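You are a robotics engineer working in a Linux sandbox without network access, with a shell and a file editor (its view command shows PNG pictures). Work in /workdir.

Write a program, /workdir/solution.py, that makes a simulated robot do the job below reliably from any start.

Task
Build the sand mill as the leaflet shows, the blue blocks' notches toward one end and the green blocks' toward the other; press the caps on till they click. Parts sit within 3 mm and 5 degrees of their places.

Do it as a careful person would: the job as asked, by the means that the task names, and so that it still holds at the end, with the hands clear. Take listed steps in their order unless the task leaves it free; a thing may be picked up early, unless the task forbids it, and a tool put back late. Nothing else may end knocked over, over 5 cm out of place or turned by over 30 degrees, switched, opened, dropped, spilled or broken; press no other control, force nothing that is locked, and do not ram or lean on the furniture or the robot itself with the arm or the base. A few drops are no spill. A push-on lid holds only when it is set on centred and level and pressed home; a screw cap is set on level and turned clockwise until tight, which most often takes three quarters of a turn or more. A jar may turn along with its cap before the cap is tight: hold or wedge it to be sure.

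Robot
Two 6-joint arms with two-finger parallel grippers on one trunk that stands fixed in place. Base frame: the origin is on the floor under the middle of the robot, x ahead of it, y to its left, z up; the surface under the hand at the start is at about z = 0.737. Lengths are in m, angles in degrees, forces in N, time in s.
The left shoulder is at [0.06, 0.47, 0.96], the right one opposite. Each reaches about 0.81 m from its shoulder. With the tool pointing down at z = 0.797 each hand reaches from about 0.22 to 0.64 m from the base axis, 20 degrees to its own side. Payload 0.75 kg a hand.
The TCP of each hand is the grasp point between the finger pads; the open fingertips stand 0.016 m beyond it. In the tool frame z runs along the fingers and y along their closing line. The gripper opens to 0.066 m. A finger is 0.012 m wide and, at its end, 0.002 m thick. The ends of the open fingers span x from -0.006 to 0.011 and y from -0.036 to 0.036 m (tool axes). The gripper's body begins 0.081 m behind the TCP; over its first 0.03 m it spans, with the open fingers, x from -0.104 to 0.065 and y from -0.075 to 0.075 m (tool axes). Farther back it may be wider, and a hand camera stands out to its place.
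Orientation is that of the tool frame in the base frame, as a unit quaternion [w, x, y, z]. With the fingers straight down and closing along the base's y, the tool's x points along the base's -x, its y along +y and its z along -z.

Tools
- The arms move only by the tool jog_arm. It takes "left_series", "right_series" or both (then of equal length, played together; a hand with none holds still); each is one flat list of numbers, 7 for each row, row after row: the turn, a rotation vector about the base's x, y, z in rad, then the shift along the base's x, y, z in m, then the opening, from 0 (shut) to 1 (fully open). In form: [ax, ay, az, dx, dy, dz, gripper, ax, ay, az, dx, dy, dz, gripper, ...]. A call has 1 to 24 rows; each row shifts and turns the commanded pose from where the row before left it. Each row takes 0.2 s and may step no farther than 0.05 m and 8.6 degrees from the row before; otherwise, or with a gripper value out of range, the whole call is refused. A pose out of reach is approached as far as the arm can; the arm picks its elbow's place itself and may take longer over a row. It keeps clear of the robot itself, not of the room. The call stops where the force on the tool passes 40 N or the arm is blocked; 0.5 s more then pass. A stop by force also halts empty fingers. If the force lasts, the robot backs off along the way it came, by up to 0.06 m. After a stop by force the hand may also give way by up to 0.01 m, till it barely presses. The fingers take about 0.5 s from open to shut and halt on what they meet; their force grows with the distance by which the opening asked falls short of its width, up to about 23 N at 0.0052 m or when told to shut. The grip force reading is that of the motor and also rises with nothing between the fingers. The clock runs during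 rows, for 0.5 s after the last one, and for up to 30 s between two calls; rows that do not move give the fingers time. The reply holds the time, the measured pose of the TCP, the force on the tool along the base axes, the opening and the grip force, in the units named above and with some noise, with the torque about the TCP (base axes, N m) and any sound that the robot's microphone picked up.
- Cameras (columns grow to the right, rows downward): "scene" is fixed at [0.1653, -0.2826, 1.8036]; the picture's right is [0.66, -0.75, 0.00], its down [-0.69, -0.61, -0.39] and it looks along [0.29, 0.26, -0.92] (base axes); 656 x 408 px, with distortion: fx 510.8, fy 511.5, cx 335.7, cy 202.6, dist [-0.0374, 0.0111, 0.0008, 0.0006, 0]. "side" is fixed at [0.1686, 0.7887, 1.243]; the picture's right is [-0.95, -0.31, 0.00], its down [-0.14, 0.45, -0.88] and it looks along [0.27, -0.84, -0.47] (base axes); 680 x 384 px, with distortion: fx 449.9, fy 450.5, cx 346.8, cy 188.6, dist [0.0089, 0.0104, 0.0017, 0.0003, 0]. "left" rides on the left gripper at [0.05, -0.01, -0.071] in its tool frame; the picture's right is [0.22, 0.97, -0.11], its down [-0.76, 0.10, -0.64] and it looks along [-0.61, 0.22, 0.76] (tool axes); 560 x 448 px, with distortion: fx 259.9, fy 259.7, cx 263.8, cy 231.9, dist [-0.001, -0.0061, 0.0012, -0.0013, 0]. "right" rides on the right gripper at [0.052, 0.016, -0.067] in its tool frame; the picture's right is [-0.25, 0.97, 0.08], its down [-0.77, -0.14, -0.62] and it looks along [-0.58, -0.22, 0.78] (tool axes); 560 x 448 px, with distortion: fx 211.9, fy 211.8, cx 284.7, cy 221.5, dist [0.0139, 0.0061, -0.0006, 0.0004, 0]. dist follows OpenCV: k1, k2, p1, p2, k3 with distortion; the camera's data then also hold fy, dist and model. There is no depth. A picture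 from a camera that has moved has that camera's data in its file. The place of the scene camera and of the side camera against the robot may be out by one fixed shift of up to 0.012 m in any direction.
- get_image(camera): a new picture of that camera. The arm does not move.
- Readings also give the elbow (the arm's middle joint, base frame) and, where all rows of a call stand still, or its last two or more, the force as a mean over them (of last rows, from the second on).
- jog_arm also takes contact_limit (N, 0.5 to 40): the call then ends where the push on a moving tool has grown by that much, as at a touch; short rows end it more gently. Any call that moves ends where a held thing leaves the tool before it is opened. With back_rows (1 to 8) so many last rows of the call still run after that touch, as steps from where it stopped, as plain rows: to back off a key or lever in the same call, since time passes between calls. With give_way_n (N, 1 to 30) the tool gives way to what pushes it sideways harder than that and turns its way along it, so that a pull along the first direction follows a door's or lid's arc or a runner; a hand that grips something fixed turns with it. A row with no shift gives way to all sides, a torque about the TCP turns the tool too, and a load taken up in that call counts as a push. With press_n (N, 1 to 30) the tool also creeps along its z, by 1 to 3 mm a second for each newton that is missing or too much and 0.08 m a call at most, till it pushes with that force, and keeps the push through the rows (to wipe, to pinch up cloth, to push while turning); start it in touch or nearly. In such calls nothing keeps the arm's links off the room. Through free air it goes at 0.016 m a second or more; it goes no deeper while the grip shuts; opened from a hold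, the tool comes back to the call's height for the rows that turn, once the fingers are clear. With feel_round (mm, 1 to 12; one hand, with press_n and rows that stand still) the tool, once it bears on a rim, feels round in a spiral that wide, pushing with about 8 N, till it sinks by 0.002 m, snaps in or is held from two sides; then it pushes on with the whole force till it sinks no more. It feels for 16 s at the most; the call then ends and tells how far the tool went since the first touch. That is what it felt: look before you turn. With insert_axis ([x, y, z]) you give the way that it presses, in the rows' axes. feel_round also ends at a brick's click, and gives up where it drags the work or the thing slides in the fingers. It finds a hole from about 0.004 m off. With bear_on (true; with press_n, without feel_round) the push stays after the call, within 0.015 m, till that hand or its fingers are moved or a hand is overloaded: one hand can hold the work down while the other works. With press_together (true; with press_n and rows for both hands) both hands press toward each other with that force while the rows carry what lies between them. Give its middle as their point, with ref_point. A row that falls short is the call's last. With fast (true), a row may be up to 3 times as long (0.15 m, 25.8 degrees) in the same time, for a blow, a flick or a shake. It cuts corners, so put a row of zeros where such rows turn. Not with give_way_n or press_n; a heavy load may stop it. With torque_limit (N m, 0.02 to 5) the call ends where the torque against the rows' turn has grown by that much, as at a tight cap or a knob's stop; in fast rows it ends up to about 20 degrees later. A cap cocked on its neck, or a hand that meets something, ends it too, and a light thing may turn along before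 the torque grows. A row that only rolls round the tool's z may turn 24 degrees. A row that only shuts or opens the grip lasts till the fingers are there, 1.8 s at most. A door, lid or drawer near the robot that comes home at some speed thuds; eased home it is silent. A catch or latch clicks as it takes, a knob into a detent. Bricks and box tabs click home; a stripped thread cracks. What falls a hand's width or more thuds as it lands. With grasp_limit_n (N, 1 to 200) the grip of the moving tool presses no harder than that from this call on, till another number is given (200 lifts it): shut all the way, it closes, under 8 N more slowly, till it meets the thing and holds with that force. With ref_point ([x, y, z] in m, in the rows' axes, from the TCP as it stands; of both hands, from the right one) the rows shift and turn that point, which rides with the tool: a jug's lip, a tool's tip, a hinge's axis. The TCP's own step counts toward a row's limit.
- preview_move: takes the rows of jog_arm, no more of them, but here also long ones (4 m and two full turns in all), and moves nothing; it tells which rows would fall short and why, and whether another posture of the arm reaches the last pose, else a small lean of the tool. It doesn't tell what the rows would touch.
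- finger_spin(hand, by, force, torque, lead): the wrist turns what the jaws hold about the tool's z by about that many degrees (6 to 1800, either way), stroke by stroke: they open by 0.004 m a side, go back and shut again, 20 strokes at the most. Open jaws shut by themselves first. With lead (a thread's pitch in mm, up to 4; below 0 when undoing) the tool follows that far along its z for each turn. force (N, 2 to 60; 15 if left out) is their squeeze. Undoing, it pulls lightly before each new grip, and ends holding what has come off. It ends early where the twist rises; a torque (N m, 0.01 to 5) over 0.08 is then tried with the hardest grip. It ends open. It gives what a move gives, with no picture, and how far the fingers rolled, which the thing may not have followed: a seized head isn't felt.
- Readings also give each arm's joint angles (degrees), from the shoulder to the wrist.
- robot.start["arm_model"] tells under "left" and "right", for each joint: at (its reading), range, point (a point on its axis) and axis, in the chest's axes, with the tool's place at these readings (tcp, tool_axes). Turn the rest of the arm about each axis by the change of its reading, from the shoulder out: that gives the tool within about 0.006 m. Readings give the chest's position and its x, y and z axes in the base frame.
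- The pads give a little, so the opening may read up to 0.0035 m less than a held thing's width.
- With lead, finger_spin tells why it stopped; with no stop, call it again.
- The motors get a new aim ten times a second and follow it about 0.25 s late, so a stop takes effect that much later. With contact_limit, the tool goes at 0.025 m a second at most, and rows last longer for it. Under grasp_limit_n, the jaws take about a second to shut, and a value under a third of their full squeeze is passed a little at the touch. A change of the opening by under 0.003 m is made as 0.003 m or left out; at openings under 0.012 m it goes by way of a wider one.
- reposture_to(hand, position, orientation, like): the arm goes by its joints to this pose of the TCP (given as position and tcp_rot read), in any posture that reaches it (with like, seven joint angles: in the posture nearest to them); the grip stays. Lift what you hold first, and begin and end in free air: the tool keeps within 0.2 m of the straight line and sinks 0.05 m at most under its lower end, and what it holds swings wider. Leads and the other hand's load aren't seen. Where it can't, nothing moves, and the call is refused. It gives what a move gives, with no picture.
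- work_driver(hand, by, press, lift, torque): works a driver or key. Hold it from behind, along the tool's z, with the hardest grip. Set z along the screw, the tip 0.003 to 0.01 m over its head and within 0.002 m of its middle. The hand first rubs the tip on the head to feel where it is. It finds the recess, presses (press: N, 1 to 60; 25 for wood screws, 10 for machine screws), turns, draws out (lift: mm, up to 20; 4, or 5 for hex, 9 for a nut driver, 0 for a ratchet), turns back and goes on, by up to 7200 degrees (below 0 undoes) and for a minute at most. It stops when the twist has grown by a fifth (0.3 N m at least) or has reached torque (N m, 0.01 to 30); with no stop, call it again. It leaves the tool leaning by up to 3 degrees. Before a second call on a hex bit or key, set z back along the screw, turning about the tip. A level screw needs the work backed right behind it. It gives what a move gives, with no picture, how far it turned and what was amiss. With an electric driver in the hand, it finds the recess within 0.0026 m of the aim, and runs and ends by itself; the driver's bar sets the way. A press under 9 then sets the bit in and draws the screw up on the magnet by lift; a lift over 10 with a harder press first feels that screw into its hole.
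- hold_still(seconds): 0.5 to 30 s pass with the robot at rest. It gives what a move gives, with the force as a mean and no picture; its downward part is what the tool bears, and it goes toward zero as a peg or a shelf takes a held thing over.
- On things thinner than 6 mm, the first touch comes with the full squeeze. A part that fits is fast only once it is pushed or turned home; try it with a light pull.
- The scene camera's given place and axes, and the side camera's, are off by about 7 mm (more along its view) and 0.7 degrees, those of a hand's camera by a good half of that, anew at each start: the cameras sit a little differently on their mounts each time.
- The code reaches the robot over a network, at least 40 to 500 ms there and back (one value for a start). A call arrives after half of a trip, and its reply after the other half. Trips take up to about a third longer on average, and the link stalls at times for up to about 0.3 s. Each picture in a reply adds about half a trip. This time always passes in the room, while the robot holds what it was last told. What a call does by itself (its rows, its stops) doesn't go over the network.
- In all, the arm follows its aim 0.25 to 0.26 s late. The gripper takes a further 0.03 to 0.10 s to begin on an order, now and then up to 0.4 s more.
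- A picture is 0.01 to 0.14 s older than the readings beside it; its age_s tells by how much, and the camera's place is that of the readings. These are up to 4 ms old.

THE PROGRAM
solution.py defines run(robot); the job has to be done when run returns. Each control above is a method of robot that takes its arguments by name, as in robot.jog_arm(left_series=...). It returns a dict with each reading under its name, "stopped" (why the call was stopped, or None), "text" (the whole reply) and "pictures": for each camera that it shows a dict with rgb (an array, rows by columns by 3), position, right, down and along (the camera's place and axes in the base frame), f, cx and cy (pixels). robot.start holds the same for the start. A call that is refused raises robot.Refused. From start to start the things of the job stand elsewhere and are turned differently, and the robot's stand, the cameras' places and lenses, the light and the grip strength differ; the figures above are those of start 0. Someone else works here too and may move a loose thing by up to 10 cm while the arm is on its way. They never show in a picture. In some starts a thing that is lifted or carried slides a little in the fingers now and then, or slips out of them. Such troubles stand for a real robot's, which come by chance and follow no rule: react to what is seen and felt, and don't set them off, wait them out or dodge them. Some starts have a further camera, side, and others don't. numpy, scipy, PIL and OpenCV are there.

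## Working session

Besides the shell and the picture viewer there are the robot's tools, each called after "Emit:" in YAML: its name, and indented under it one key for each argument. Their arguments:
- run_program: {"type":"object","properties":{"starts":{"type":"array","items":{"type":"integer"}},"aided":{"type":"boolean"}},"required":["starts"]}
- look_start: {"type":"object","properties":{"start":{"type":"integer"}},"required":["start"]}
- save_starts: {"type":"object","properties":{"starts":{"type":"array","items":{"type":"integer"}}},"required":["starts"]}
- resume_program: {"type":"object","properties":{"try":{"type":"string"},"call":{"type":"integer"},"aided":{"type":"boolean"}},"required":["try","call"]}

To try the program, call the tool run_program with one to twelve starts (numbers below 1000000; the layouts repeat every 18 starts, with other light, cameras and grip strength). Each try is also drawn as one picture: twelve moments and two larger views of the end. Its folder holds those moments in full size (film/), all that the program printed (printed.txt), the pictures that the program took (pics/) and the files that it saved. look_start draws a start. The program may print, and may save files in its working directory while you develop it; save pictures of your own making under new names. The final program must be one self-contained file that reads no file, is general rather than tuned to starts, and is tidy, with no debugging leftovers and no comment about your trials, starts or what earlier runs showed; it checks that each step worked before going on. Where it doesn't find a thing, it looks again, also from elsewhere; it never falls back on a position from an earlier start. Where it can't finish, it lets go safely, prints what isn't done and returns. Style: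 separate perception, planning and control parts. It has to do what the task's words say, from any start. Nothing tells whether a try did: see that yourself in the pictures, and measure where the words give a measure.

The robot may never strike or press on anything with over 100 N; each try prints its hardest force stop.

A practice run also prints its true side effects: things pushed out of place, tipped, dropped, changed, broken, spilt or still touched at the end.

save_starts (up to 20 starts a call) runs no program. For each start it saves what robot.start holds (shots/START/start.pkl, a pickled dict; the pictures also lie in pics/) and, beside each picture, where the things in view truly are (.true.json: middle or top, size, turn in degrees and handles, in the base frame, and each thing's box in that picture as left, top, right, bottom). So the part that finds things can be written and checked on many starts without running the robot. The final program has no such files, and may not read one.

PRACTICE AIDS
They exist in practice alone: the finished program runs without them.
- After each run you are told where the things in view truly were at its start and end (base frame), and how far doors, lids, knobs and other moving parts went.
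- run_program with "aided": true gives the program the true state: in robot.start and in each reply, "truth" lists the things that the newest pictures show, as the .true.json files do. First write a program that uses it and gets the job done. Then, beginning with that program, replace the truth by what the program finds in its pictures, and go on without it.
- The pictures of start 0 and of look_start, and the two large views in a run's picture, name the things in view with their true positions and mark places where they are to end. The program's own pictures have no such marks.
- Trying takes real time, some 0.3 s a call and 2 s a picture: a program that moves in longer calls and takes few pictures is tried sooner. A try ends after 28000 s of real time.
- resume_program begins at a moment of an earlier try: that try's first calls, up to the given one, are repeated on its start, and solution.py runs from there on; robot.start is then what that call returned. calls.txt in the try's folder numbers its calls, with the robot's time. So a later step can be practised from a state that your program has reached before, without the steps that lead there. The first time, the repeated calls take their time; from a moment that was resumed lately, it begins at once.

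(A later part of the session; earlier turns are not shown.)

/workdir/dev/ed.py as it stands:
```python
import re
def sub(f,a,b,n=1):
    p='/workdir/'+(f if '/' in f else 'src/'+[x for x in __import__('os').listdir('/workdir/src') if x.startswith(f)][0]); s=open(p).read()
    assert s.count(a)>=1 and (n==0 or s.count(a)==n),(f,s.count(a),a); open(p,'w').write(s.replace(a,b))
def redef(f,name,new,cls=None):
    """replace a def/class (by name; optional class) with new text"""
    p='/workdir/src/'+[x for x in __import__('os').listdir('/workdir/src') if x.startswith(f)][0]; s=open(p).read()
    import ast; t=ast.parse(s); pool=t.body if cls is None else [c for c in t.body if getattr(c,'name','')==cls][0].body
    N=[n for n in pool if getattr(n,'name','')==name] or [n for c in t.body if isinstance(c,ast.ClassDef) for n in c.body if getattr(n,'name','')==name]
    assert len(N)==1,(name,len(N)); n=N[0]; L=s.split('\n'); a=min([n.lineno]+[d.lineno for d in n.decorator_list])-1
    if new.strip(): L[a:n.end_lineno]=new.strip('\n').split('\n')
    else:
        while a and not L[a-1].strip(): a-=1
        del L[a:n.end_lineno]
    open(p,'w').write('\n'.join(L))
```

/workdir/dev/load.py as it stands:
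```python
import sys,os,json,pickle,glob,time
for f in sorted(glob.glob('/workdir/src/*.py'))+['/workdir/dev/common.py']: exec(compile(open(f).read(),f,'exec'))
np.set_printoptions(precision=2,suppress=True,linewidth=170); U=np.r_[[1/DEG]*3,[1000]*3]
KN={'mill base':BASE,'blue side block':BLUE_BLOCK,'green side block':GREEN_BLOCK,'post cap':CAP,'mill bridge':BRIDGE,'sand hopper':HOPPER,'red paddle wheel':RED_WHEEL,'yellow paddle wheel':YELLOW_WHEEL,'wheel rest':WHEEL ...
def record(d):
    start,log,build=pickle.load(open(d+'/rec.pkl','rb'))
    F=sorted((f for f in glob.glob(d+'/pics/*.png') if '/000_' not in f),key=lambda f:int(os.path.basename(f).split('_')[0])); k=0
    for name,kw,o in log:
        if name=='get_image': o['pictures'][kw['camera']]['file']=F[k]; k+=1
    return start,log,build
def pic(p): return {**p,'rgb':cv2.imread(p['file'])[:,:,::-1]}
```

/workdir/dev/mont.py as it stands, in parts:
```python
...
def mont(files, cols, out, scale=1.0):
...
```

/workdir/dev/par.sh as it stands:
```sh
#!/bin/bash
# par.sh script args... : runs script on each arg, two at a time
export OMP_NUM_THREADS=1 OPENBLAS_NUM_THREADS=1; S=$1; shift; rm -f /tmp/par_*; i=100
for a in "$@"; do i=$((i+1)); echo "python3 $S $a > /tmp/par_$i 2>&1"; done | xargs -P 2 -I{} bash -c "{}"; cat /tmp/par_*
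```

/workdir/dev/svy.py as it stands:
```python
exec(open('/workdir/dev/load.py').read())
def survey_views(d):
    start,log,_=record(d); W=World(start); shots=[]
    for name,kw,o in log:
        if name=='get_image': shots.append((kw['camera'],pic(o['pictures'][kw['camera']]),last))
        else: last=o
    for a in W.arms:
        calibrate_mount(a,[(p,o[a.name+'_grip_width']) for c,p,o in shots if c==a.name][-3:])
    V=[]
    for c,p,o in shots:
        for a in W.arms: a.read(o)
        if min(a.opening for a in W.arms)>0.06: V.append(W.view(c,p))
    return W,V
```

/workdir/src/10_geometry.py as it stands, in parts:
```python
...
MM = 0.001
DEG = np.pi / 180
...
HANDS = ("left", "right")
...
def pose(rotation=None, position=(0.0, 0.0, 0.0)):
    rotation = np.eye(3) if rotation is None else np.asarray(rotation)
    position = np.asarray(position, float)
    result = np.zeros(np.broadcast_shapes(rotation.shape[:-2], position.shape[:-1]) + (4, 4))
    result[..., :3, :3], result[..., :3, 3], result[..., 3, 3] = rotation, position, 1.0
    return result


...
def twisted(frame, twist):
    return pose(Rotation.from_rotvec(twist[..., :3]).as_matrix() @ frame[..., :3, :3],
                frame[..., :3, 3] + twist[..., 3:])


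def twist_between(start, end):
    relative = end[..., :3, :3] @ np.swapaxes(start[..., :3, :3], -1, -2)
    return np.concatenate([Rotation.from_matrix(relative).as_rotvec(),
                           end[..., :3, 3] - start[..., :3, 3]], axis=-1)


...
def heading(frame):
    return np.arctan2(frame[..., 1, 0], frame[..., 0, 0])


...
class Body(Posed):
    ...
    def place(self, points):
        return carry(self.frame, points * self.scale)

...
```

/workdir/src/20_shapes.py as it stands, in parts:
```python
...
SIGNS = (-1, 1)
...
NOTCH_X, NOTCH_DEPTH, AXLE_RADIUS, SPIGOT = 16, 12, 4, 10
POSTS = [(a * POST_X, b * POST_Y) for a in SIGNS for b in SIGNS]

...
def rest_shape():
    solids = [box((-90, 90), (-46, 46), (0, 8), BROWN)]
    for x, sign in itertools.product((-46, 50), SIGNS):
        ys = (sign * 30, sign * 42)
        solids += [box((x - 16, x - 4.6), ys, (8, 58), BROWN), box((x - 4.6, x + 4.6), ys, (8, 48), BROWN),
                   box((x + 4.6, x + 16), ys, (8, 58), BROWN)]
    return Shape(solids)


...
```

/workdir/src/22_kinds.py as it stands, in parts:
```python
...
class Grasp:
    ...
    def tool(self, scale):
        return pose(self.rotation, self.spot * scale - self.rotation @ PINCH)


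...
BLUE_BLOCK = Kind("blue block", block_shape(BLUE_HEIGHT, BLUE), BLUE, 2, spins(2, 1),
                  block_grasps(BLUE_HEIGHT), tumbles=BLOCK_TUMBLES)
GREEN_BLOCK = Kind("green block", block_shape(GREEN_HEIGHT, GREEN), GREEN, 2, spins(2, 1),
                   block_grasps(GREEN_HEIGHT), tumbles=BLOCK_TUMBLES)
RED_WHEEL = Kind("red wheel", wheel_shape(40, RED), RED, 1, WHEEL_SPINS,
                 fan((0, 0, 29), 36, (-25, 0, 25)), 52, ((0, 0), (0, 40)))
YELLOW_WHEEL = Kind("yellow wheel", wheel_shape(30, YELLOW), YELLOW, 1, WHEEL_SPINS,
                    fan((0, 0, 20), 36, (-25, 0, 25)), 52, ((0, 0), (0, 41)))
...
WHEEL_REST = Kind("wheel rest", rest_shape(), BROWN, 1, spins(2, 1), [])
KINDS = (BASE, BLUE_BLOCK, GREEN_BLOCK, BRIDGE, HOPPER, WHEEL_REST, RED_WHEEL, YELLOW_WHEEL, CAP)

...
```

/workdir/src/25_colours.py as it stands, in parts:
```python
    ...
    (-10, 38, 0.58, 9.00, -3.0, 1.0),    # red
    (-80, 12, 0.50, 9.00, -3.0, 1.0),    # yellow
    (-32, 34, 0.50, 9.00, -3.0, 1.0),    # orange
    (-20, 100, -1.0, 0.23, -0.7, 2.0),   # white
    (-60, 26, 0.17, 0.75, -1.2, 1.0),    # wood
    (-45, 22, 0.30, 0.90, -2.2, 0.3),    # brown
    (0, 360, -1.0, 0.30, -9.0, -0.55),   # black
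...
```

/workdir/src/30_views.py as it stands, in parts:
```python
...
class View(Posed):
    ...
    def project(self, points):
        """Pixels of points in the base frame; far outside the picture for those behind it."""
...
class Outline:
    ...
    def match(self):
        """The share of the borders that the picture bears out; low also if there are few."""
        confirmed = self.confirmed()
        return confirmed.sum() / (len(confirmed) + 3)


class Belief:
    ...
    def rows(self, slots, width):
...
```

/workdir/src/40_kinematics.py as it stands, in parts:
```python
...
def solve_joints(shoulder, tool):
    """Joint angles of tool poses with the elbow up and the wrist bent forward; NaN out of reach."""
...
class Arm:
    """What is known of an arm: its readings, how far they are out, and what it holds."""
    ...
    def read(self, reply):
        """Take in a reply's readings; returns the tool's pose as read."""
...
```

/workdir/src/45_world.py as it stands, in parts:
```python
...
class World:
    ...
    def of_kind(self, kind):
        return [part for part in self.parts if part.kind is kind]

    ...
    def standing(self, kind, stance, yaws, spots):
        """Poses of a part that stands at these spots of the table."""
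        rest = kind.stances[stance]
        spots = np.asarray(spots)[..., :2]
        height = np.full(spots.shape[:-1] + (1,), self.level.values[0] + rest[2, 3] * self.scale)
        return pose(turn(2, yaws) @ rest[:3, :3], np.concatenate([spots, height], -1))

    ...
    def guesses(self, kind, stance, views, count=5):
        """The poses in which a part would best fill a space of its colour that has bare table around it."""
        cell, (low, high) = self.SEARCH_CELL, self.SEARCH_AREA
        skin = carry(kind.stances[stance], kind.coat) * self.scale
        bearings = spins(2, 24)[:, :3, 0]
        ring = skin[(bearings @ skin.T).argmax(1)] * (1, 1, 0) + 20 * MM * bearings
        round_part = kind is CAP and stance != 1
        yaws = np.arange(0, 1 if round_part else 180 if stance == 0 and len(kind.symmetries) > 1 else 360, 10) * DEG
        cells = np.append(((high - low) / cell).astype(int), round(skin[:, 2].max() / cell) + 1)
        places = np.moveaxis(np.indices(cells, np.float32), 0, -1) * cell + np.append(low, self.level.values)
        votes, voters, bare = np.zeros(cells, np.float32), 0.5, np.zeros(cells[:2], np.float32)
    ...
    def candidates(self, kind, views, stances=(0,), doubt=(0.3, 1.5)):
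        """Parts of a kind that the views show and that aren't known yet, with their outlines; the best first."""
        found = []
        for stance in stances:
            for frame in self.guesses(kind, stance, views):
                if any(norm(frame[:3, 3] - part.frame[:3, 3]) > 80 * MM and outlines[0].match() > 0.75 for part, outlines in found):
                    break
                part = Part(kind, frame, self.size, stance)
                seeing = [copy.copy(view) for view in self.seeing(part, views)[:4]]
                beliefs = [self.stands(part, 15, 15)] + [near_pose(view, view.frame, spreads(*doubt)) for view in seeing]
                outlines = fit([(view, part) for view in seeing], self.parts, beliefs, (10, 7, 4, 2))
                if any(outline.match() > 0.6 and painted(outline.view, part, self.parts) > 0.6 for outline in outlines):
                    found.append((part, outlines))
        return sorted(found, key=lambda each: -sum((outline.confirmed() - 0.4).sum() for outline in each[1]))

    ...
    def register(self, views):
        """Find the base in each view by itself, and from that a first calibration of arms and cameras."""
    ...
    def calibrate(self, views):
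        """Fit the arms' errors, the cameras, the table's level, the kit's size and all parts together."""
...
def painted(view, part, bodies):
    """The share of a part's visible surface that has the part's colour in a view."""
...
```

View /workdir/out/a.png

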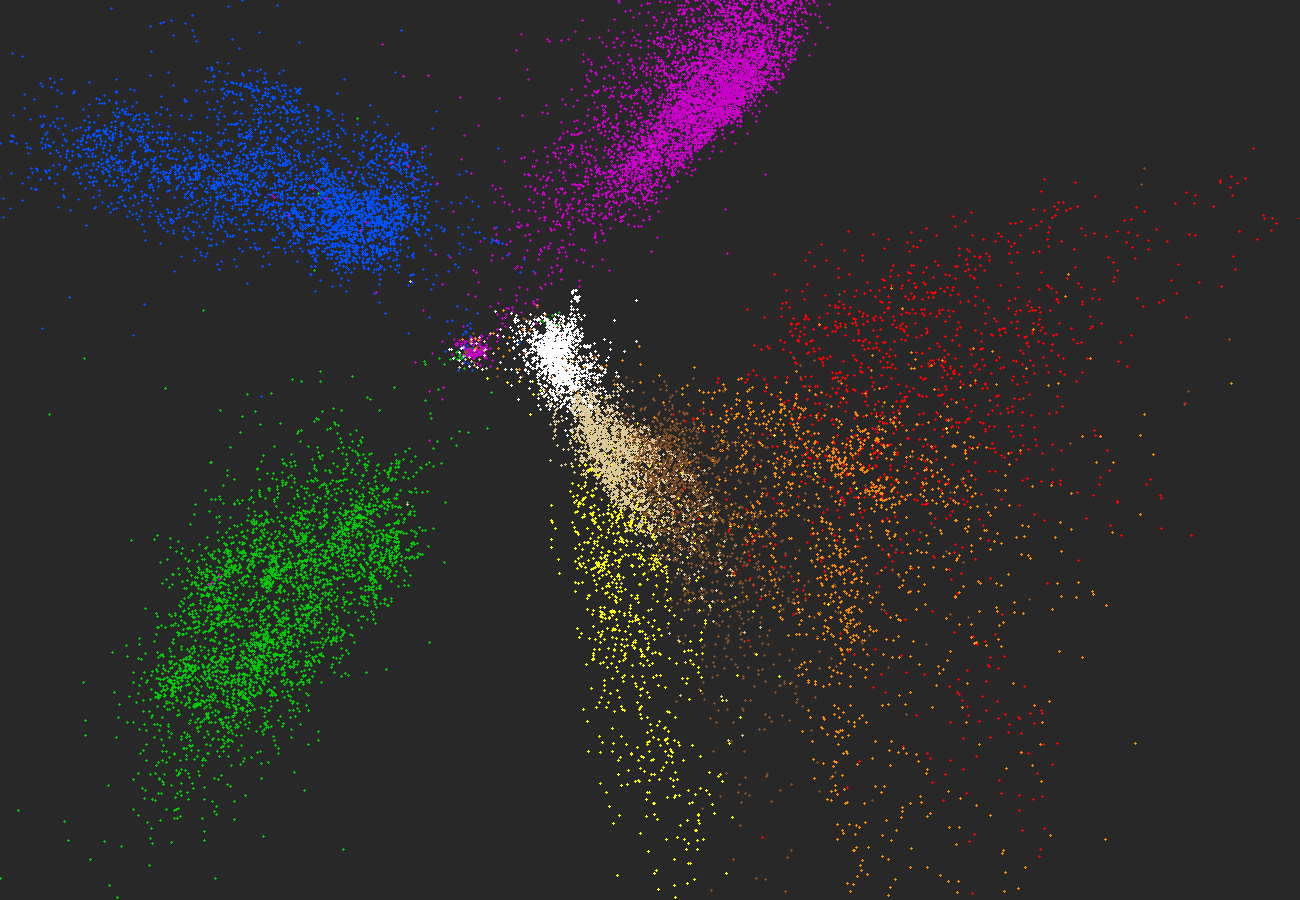

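```bash
cd /workdir && export OMP_NUM_THREADS=1 OPENBLAS_NUM_THREADS=1; cat > /tmp/e.py <<'E'
exec(open('/workdir/dev/ed.py').read())
sub('25','(-80, 12, 0.50,','(-78, 17, 0.42,')
sub('25','(-32, 34, 0.50,','(-35, 35, 0.48,')
sub('25','(-45, 22, 0.30, 0.90,','(-47, 24, 0.30, 1.05,')
sub('20','itertools.product((-46, 50), SIGNS)','itertools.product(REST_SLOTS, SIGNS)')
sub('20','POSTS = [','REST_SLOTS = (-45.3, 50.8)\nPOSTS = [')
sub('45','''        cell, (low, high) = self.SEARCH_CELL''','''        if kind in WHEELS and stance == 0:
            for rest, x in itertools.product(self.of_kind(WHEEL_REST), REST_SLOTS):
                yield self.standing(kind, 0, heading(rest.frame), rest.place(np.array([[x * MM, 0, 0]]))[0])
        cell, (low, high) = self.SEARCH_CELL''')
sub('22','KINDS = (','WHEELS, BLOCKS = (RED_WHEEL, YELLOW_WHEEL), (BLUE_BLOCK, GREEN_BLOCK)\nKINDS = (')
sub('45','outline.match() > 0.6 and painted(outline.view, part, self.parts) > 0.6','outline.match() > 0.55 and painted(outline.view, part, self.parts) > 0.6')
E
python3 /tmp/e.py;  dev/par.sh dev/t_survey.py runs/012_start{20,21,24,27,29,32,35} runs/011_* | grep -v slack
```

```text
20 t [ 0.35  6.01 13.55  1.85] scale 0.9371 0.9396 z [-1.52] 14
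  gauge [1.59 1.17 9.05 1.75] max res 0.5 yaw [0.6 0.5 0.5 0.5 1.  0.1 0.  0.  0.  0.  0.2 1.2 0.2 0.5]
21 t [ 0.35  8.36 11.46  2.17] scale 1.0096 1.0144 z [-0.64] 14
  gauge [ 0.   -0.5   6.81  2.24] max res 0.7 yaw [ 0.7 -0.1  0.6  0.1  0.1  0.2  0.   0.   0.   0.   0.6  0.4  0.8  0.9]
24 t [ 0.4   8.46 14.3   1.83] scale 1.0302 1.0355 z [1.48] 14
  gauge [-6.09 -1.58  0.33 -0.48] max res 1.0 yaw [ 0.  -0.5 -0.2  0.2  0.1  0.   0.   0.   0.   0.  -0.3 -0.2 -0.3 -0.3]
27 t [ 0.37  8.55 12.73  1.94] scale 1.0545 1.0604 z [-0.25] 14
  gauge [ 0.74 -3.43  7.4   1.82] max res 0.6 yaw [ 0.4  0.   0.4 -0.   0.8  0.4  0.   0.   0.   0.   0.5  0.3  0.3  0.5]
29 t [ 0.4   9.02 13.11  1.99] scale 1.0308 1.0355 z [-1.19] 14
  gauge [-3.21  1.8  -9.8   0.99] max res 0.7 yaw [-0.  -0.9 -0.7 -0.7 -1.  -0.4  0.   0.   0.   0.  -0.2 -0.9 -0.2 -0.1]
32 t [ 0.39  8.95 13.84  1.83] scale 1.0389 1.0451 z [1.22] 14
  gauge [ 5.49  1.06 -4.64  1.48] max res 0.8 yaw [-0.7 -0.3 -0.3 -0.1  0.3 -0.7  0.   0.   0.   0.  -0.  -0.3 -0.  -0.1]
35 t [ 0.39  7.48 10.02  1.95] scale 0.929 0.9338 z [-0.69] 14
  gauge [-3.84  0.59  2.92 -2.72] max res 4.1 yaw [ 0.6 -0.3  0.6 -0.1 -0.2 -0.2  0.   0.   0.   0.   0.6 -0.3  0.6  0. ]
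1 t [0.34 6.91 9.07 1.46] scale 0.9218 0.9243 z [-3.89] 14
  gauge [-2.14 -0.2   1.88  2.76] max res 0.8 yaw [ 0.2 -0.2 -0.4  0.6 -0.3  0.   0.   0.   0.   0.  -0.   0.4  0.2  0.2]
10 t [0.35 5.52 9.65 1.57] scale 0.977 0.9818 z [-0.94] 14
  gauge [ 0.95 -0.12 -1.35  0.06] max res 0.7 yaw [ 0.4 -0.2  0.4  0.2 -0.5  0.2  0.   0.   0.   0.   0.1 -0.2 -0.1  0.3]
13 t [ 0.36  5.68 10.36  1.48] scale 0.9746 0.9837 z [2.52] 14
  gauge [ 5.17  0.22 -7.4  -3.47] max res 0.8 yaw [-0.2  0.  -0.9 -0.8 -1.  -0.5  0.   0.   0.   0.  -0.7 -0.1 -1.  -0.9]
14 t [ 0.32  6.1  13.    1.26] scale 1.0404 1.0451 z [-0.4] 14
  gauge [ 4.55 -0.46 -5.17  1.11] max res 4.9 yaw [-0.5 -0.3 -0.2 -0.1  0.3 -0.7  0.   0.   0.   0.   0.1 -5.4 -0.1  0.3]
5 t [ 0.35  6.01 10.51  1.3 ] scale 1.0079 1.0125 z [-0.87] 14
  gauge [-2.49  0.67 -6.52  3.48] max res 9.3 yaw [-0.1 -0.1 -0.8 -0.7 -0.4  0.   0.   0.   0.   0.  -0.7 -0.5 -0.6  3.7]
9 t [ 0.32  6.17 13.28  0.88] scale 1.0501 1.0604 z [-6.33] 11
MISSING mill base [0.293, -0.219, 0.85]
MISSING post cap [0.383, 0.295, 0.758]
MISSING yellow paddle wheel [0.312, -0.521, 0.803]
  gauge [ 6.23 -4.07 10.72 -0.84] max res 1.9 yaw [ 0.6  0.2  0.6  0.1  0.3  0.   0.   0.   0.6  0.  -0.2]
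```

```bash
cd /workdir && export OMP_NUM_THREADS=1 OPENBLAS_NUM_THREADS=1; cat > dev/mkworld.py <<'E'
exec(open('/workdir/dev/svy.py').read())
W,V=survey_views('runs/011_start1'); W.register(V); W.calibrate(V); ims=[]
for v in (V[0],V[1],V[2],V[8]):
    im=v.image[:,:,::-1].astype(np.uint8).copy()
    for (x,z),c in (((.2,.74),(0,0,255)),((.2,.78),(0,255,0)),((.2,.83),(255,255,0)),((.17,.83),(255,0,255))):
        for p in v.project(np.array([(x,y,z) for y in np.arange(-.6,.61,.02)])):
            if abs(p).max()<2000: cv2.circle(im,(int(p[0]),int(p[1])),1,c,-1)
    ims.append(im)
mont(ims,2,'out/a.png',1)
E
python3 dev/mkworld.py
```

```text
(no output)
```

View /workdir/out/a.png

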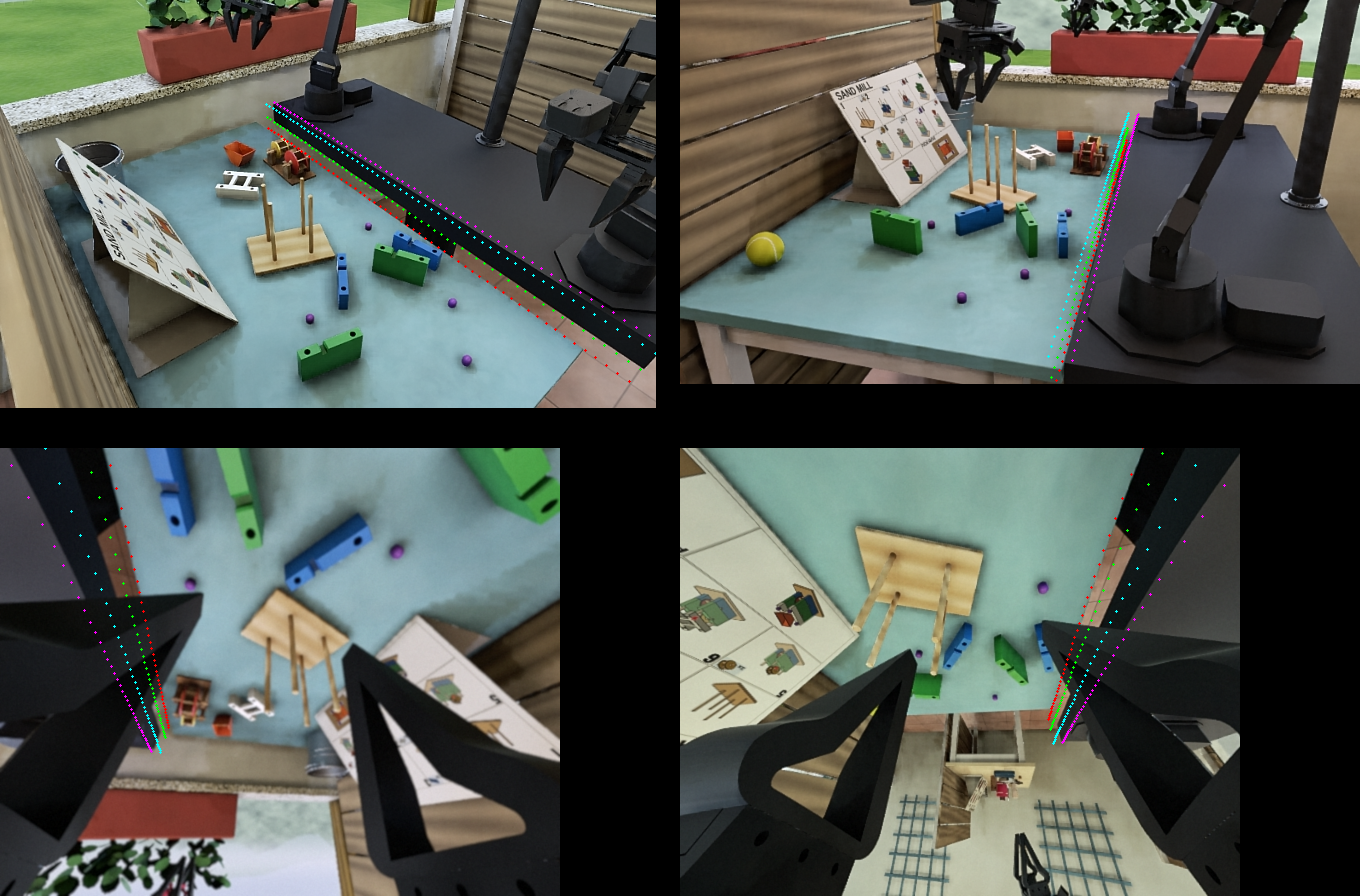

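```bash
cd /workdir && export OMP_NUM_THREADS=1 OPENBLAS_NUM_THREADS=1; cat > /tmp/a.py <<'E'
exec(open('/workdir/dev/load.py').read())
for s in (5,10):
    start,log,_=record(f'runs/011_start{s}'); A={h:Arm(h,start) for h in HANDS}; cmd={}; n=0
    for name,kw,o in log:
        if name=='reposture_to': cmd[kw['hand']]=pose(Rotation.from_quat(np.roll(kw['orientation'],-1)).as_matrix(),kw['position'])
        if name=='jog_arm':
            h=list(kw)[0][:-7]; rows=np.array(kw[h+'_series']).reshape(-1,7); a=A[h]
            for r in rows: cmd[h]=twisted(cmd[h],r[:6])
            a.read(o); qc=solve_joints(a.shoulder,cmd[h])
            if len(rows)>4: q0=a.angles; T0=a.tool(); n=0
            elif abs(rows[:,:6]).max()>0:
                n+=1
                if n==1: print('--',h,q0/DEG)
                if n<9: print(len(rows),(qc-q0)/DEG,(a.angles-q0)/DEG,(twist_between(T0,a.tool())*U)[3:])
E
python3 /tmp/a.py | head -56
```

```text
-- left [-42.11   6.17  90.68  -6.3   65.8   48.5 ]
2 [-0.01 -1.02 -0.45 -0.52 -0.34  0.76] [ 0.03  0.02  0.   -0.49 -0.01  0.7 ] [-0.8 -1.  -0. ]
2 [ 0.02 -1.   -0.44 -0.31 -0.37  0.35] [ 0.02  0.02  0.01  0.01 -0.2   0.3 ] [ 0.6 -0.3 -0. ]
2 [ 0.   -1.01 -0.44 -0.53 -0.16  0.74] [ 0.03  0.01  0.01  0.01 -0.1   0.4 ] [ 0.4  0.  -0.1]
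2 [ 0.01 -1.01 -0.44 -0.67 -0.34  0.8 ] [ 0.01  0.02 -0.01 -0.4  -0.21  0.9 ] [-0.2 -1.4  0.3]
2 [-0.   -1.01 -0.45 -0.42 -0.14  0.38] [-0.01  0.01  0.01 -0.2  -0.19  0.5 ] [-0.  -0.9  0.1]
-- left [-28.57   5.02  94.07 -22.93  66.52 128.  ]
2 [ 1.27  0.2  -1.31 -1.63  0.2   7.31] [ 0.85  0.46 -0.34 -1.17  0.11  6.7 ] [ 3.9  1.3 -0. ]
-- left [-32.3   10.64  85.89   5.2   62.78  48.5 ]
2 [ 0.01 -1.05 -0.55 -0.38 -0.57  0.38] [-0.03  0.   -0.01 -0.51 -0.31  0.4 ] [-0.1 -2.1  0.3]
2 [-0.01 -1.05 -0.56 -0.12 -0.6   0.01] [-0.04  0.   -0.01 -0.51 -0.41  0.4 ] [ 0.1 -2.4  0.4]
2 [-0.03 -1.05 -0.55  0.06 -0.51 -0.11] [-0.01  0.02  0.01 -0.01 -0.1  -0.  ] [ 0.2 -0.3 -0.1]
2 [-0.01 -1.04 -0.54 -0.19 -0.69  0.26] [-0.03  0.01 -0.06  0.09 -0.08 -0.  ] [ 0.4 -0.3  0.4]
2 [-0.02 -1.04 -0.59 -0.22 -0.73  0.28] [-0.04  0.01 -0.08 -0.42 -0.29  0.2 ] [ 0.2 -2.1  0.7]
2 [-0.03 -1.04 -0.61  0.06 -0.65 -0.07] [-0.06  0.01 -0.09 -0.42 -0.3   0.3 ] [ 0.1 -2.3  0.7]
2 [-0.05 -1.04 -0.61  0.23 -0.64 -0.17] [-0.05  0.04 -0.1   0.48 -0.31 -0.4 ] [1.8 0.1 0.8]
2 [-0.03 -1.02 -0.62 -0.08 -0.56  0.24] [-0.05  0.   -0.08  0.18 -0.29 -0.2 ] [ 1.1 -0.6  0.9]
-- right [ 41.55   8.62  87.35   5.82  69.43 -47.4 ]
2 [ 0.   -1.02 -0.5   0.24 -0.52 -0.27] [-0.02  0.02 -0.05  0.09 -0.54 -0.1 ] [1.5 1.4 0.6]
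2 [-0.02 -1.   -0.54  0.15 -0.29 -0.07] [-0.    0.02 -0.06  0.06 -0.55 -0.1 ] [1.5 1.5 0.7]
2 [ 0.   -1.01 -0.55  0.09 -0.2   0.09] [ 0.04  0.02  0.02 -0.22 -0.17 -0.1 ] [ 0.7 -0.  -0.2]
2 [ 0.03 -1.01 -0.49  0.21 -0.47  0.19] [-0.    0.03  0.02  0.   -0.17 -0.1 ] [ 0.4  0.3 -0.2]
2 [-0.   -1.   -0.48  0.28 -0.55  0.05] [ 0.    0.03  0.02  0.01 -0.18 -0.1 ] [ 0.4  0.4 -0.2]
2 [ 0.01 -1.   -0.49  0.26 -0.62  0.11] [ 0.    0.03  0.02  0.01 -0.18 -0.1 ] [ 0.4  0.4 -0.2]
2 [ 0.01 -1.   -0.49  0.27 -0.69  0.12] [ 0.    0.03  0.02  0.01 -0.18 -0.1 ] [ 0.4  0.4 -0.2]
2 [ 0.01 -1.   -0.49  0.29 -0.77  0.13] [ 0.02 -0.02  0.04 -0.03 -0.54  0.  ] [1.2 1.1 0.4]
-- right [  30.23    6.02   92.29   19.51   66.08 -123.2 ]
2 [-1.01  0.39 -1.89  1.17  0.65 -6.82] [-0.76  0.55 -0.61  1.02  0.32 -6.7 ] [ 3.9 -0.9  0.3]
-- right [ 31.76  13.51  81.22  -5.61  67.51 -47.7 ]
2 [ 0.03 -1.09 -0.62  0.23 -0.65  0.68] [-0.02  0.03 -0.04  0.09 -0.74  0.4 ] [2.1 1.6 0.8]
2 [ 0.02 -1.07 -0.65  0.27 -0.23  0.14] [ 0.01  0.02 -0.01  0.   -0.22  0.4 ] [0.6 0.5 0.1]
2 [ 0.04 -1.07 -0.63  0.27 -0.55  0.14] [ 0.01  0.04 -0.03  0.   -0.14  0.4 ] [ 0.5  0.4 -0. ]
2 [ 0.04 -1.05 -0.64  0.31 -0.63  0.11] [ 0.    0.01  0.02  0.1  -0.19  0.2 ] [ 0.3  0.6 -0. ]
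2 [ 0.04 -1.08 -0.61  0.23 -0.77  0.65] [ 0.03  0.04  0.1   0.11 -1.02  0.5 ] [2.2 2.2 0.1]
2 [ 0.06 -1.06 -0.54 -0.06 -0.45  0.18] [-0.01  0.04  0.09 -0.1  -0.63  0.3 ] [ 1.7  0.7 -0.2]
2 [ 0.03 -1.05 -0.55  0.36 -0.42  0.44] [-0.02  0.02  0.1   0.19 -0.21  0.3 ] [ 0.   0.6 -0.7]
2 [ 0.02 -1.07 -0.54  0.1  -0.72  0.37] [ 0.02  0.04  0.04  0.1  -0.56  0.3 ] [ 1.2  1.4 -0. ]
-- left [-40.5    6.24  90.52 -10.4   65.9   51.2 ]
2 [-0.   -0.97 -0.52 -0.36 -0.64  0.62] [ 0.03  0.01 -0.02 -0.09 -0.12  0.4 ] [ 0.4 -0.3  0.2]
2 [ 0.03 -0.96 -0.53 -0.45 -0.74  0.54] [ 0.04  0.01 -0.01 -0.08 -0.41  0.4 ] [ 1.2 -0.8  0.4]
2 [ 0.03 -0.96 -0.52 -0.51 -0.77  0.6 ] [ 0.05  0.01 -0.02 -0.08 -0.42  0.4 ] [ 1.3 -0.8  0.5]
2 [ 0.04 -0.96 -0.53 -0.57 -0.74  0.65] [ 0.05  0.01 -0.02 -0.08 -0.42  0.4 ] [ 1.3 -0.8  0.5]
2 [ 0.04 -0.96 -0.53 -0.62 -0.75  0.66] [ 0.03 -0.01  0.01 -0.39 -0.69  0.4 ] [ 1.2 -2.1  0.9]
2 [ 0.02 -0.97 -0.51 -0.2  -0.52  0.55] [ 0.03 -0.01  0.02 -0.09 -0.68  0.5 ] [ 1.8 -1.3  0.7]
2 [ 0.03 -0.97 -0.5  -0.55 -0.46  0.24] [ 0.03  0.01 -0.   -0.39 -0.71  0.5 ] [ 1.3 -2.2  0.9]
2 [ 0.02 -0.96 -0.52 -0.21 -0.36  0.2 ] [ 0.04 -0.    0.   -0.38 -0.1   0.5 ] [-0.3 -0.9  0.3]
-- left [-29.04   6.4   91.87 -22.72  69.18 121.7 ]
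3 [ 1.74  0.85 -2.56 -1.93  1.93 12.58] [ 1.29  1.22 -1.64 -1.35  1.83 12.  ] [5.4 2.6 1.1]
-- left [-30.76  11.42  84.13   1.11  63.21  51.1 ]
2 [ 0.01 -1.09 -0.48 -0.53  0.33  0.63] [-0.03  0.01 -0.   -0.31 -0.01  0.2 ] [-0.6 -1.1 -0.1]
2 [-0.02 -1.08 -0.48 -0.13  0.46  0.64] [-0.   -0.01  0.01 -0.4   0.51  0.7 ] [-2.1 -0.2 -0.6]
2 [ 0.01 -1.1  -0.48 -0.14  0.1   0.02] [ 0.   -0.01 -0.01 -0.1   0.2   0.3 ] [-0.7  0.1 -0.1]
2 [ 0.01 -1.1  -0.49 -0.53  0.42  0.53] [ 0.   -0.01 -0.   -0.3   0.3   0.3 ] [-1.3 -0.3 -0.3]
-- right [ 41.15   8.2   87.2   10.22  73.7  -50.  ]
2 [-0.   -1.02 -0.48  0.14 -0.27 -0.74] [ 0.02  0.   -0.02  0.01 -0.02 -0.2 ] [0.  0.2 0.1]
2 [ 0.01 -1.01 -0.5   0.01 -0.3  -0.81] [ 0.    0.02  0.02 -0.1  -0.5  -0.4 ] [ 1.5  0.8 -0. ]
```

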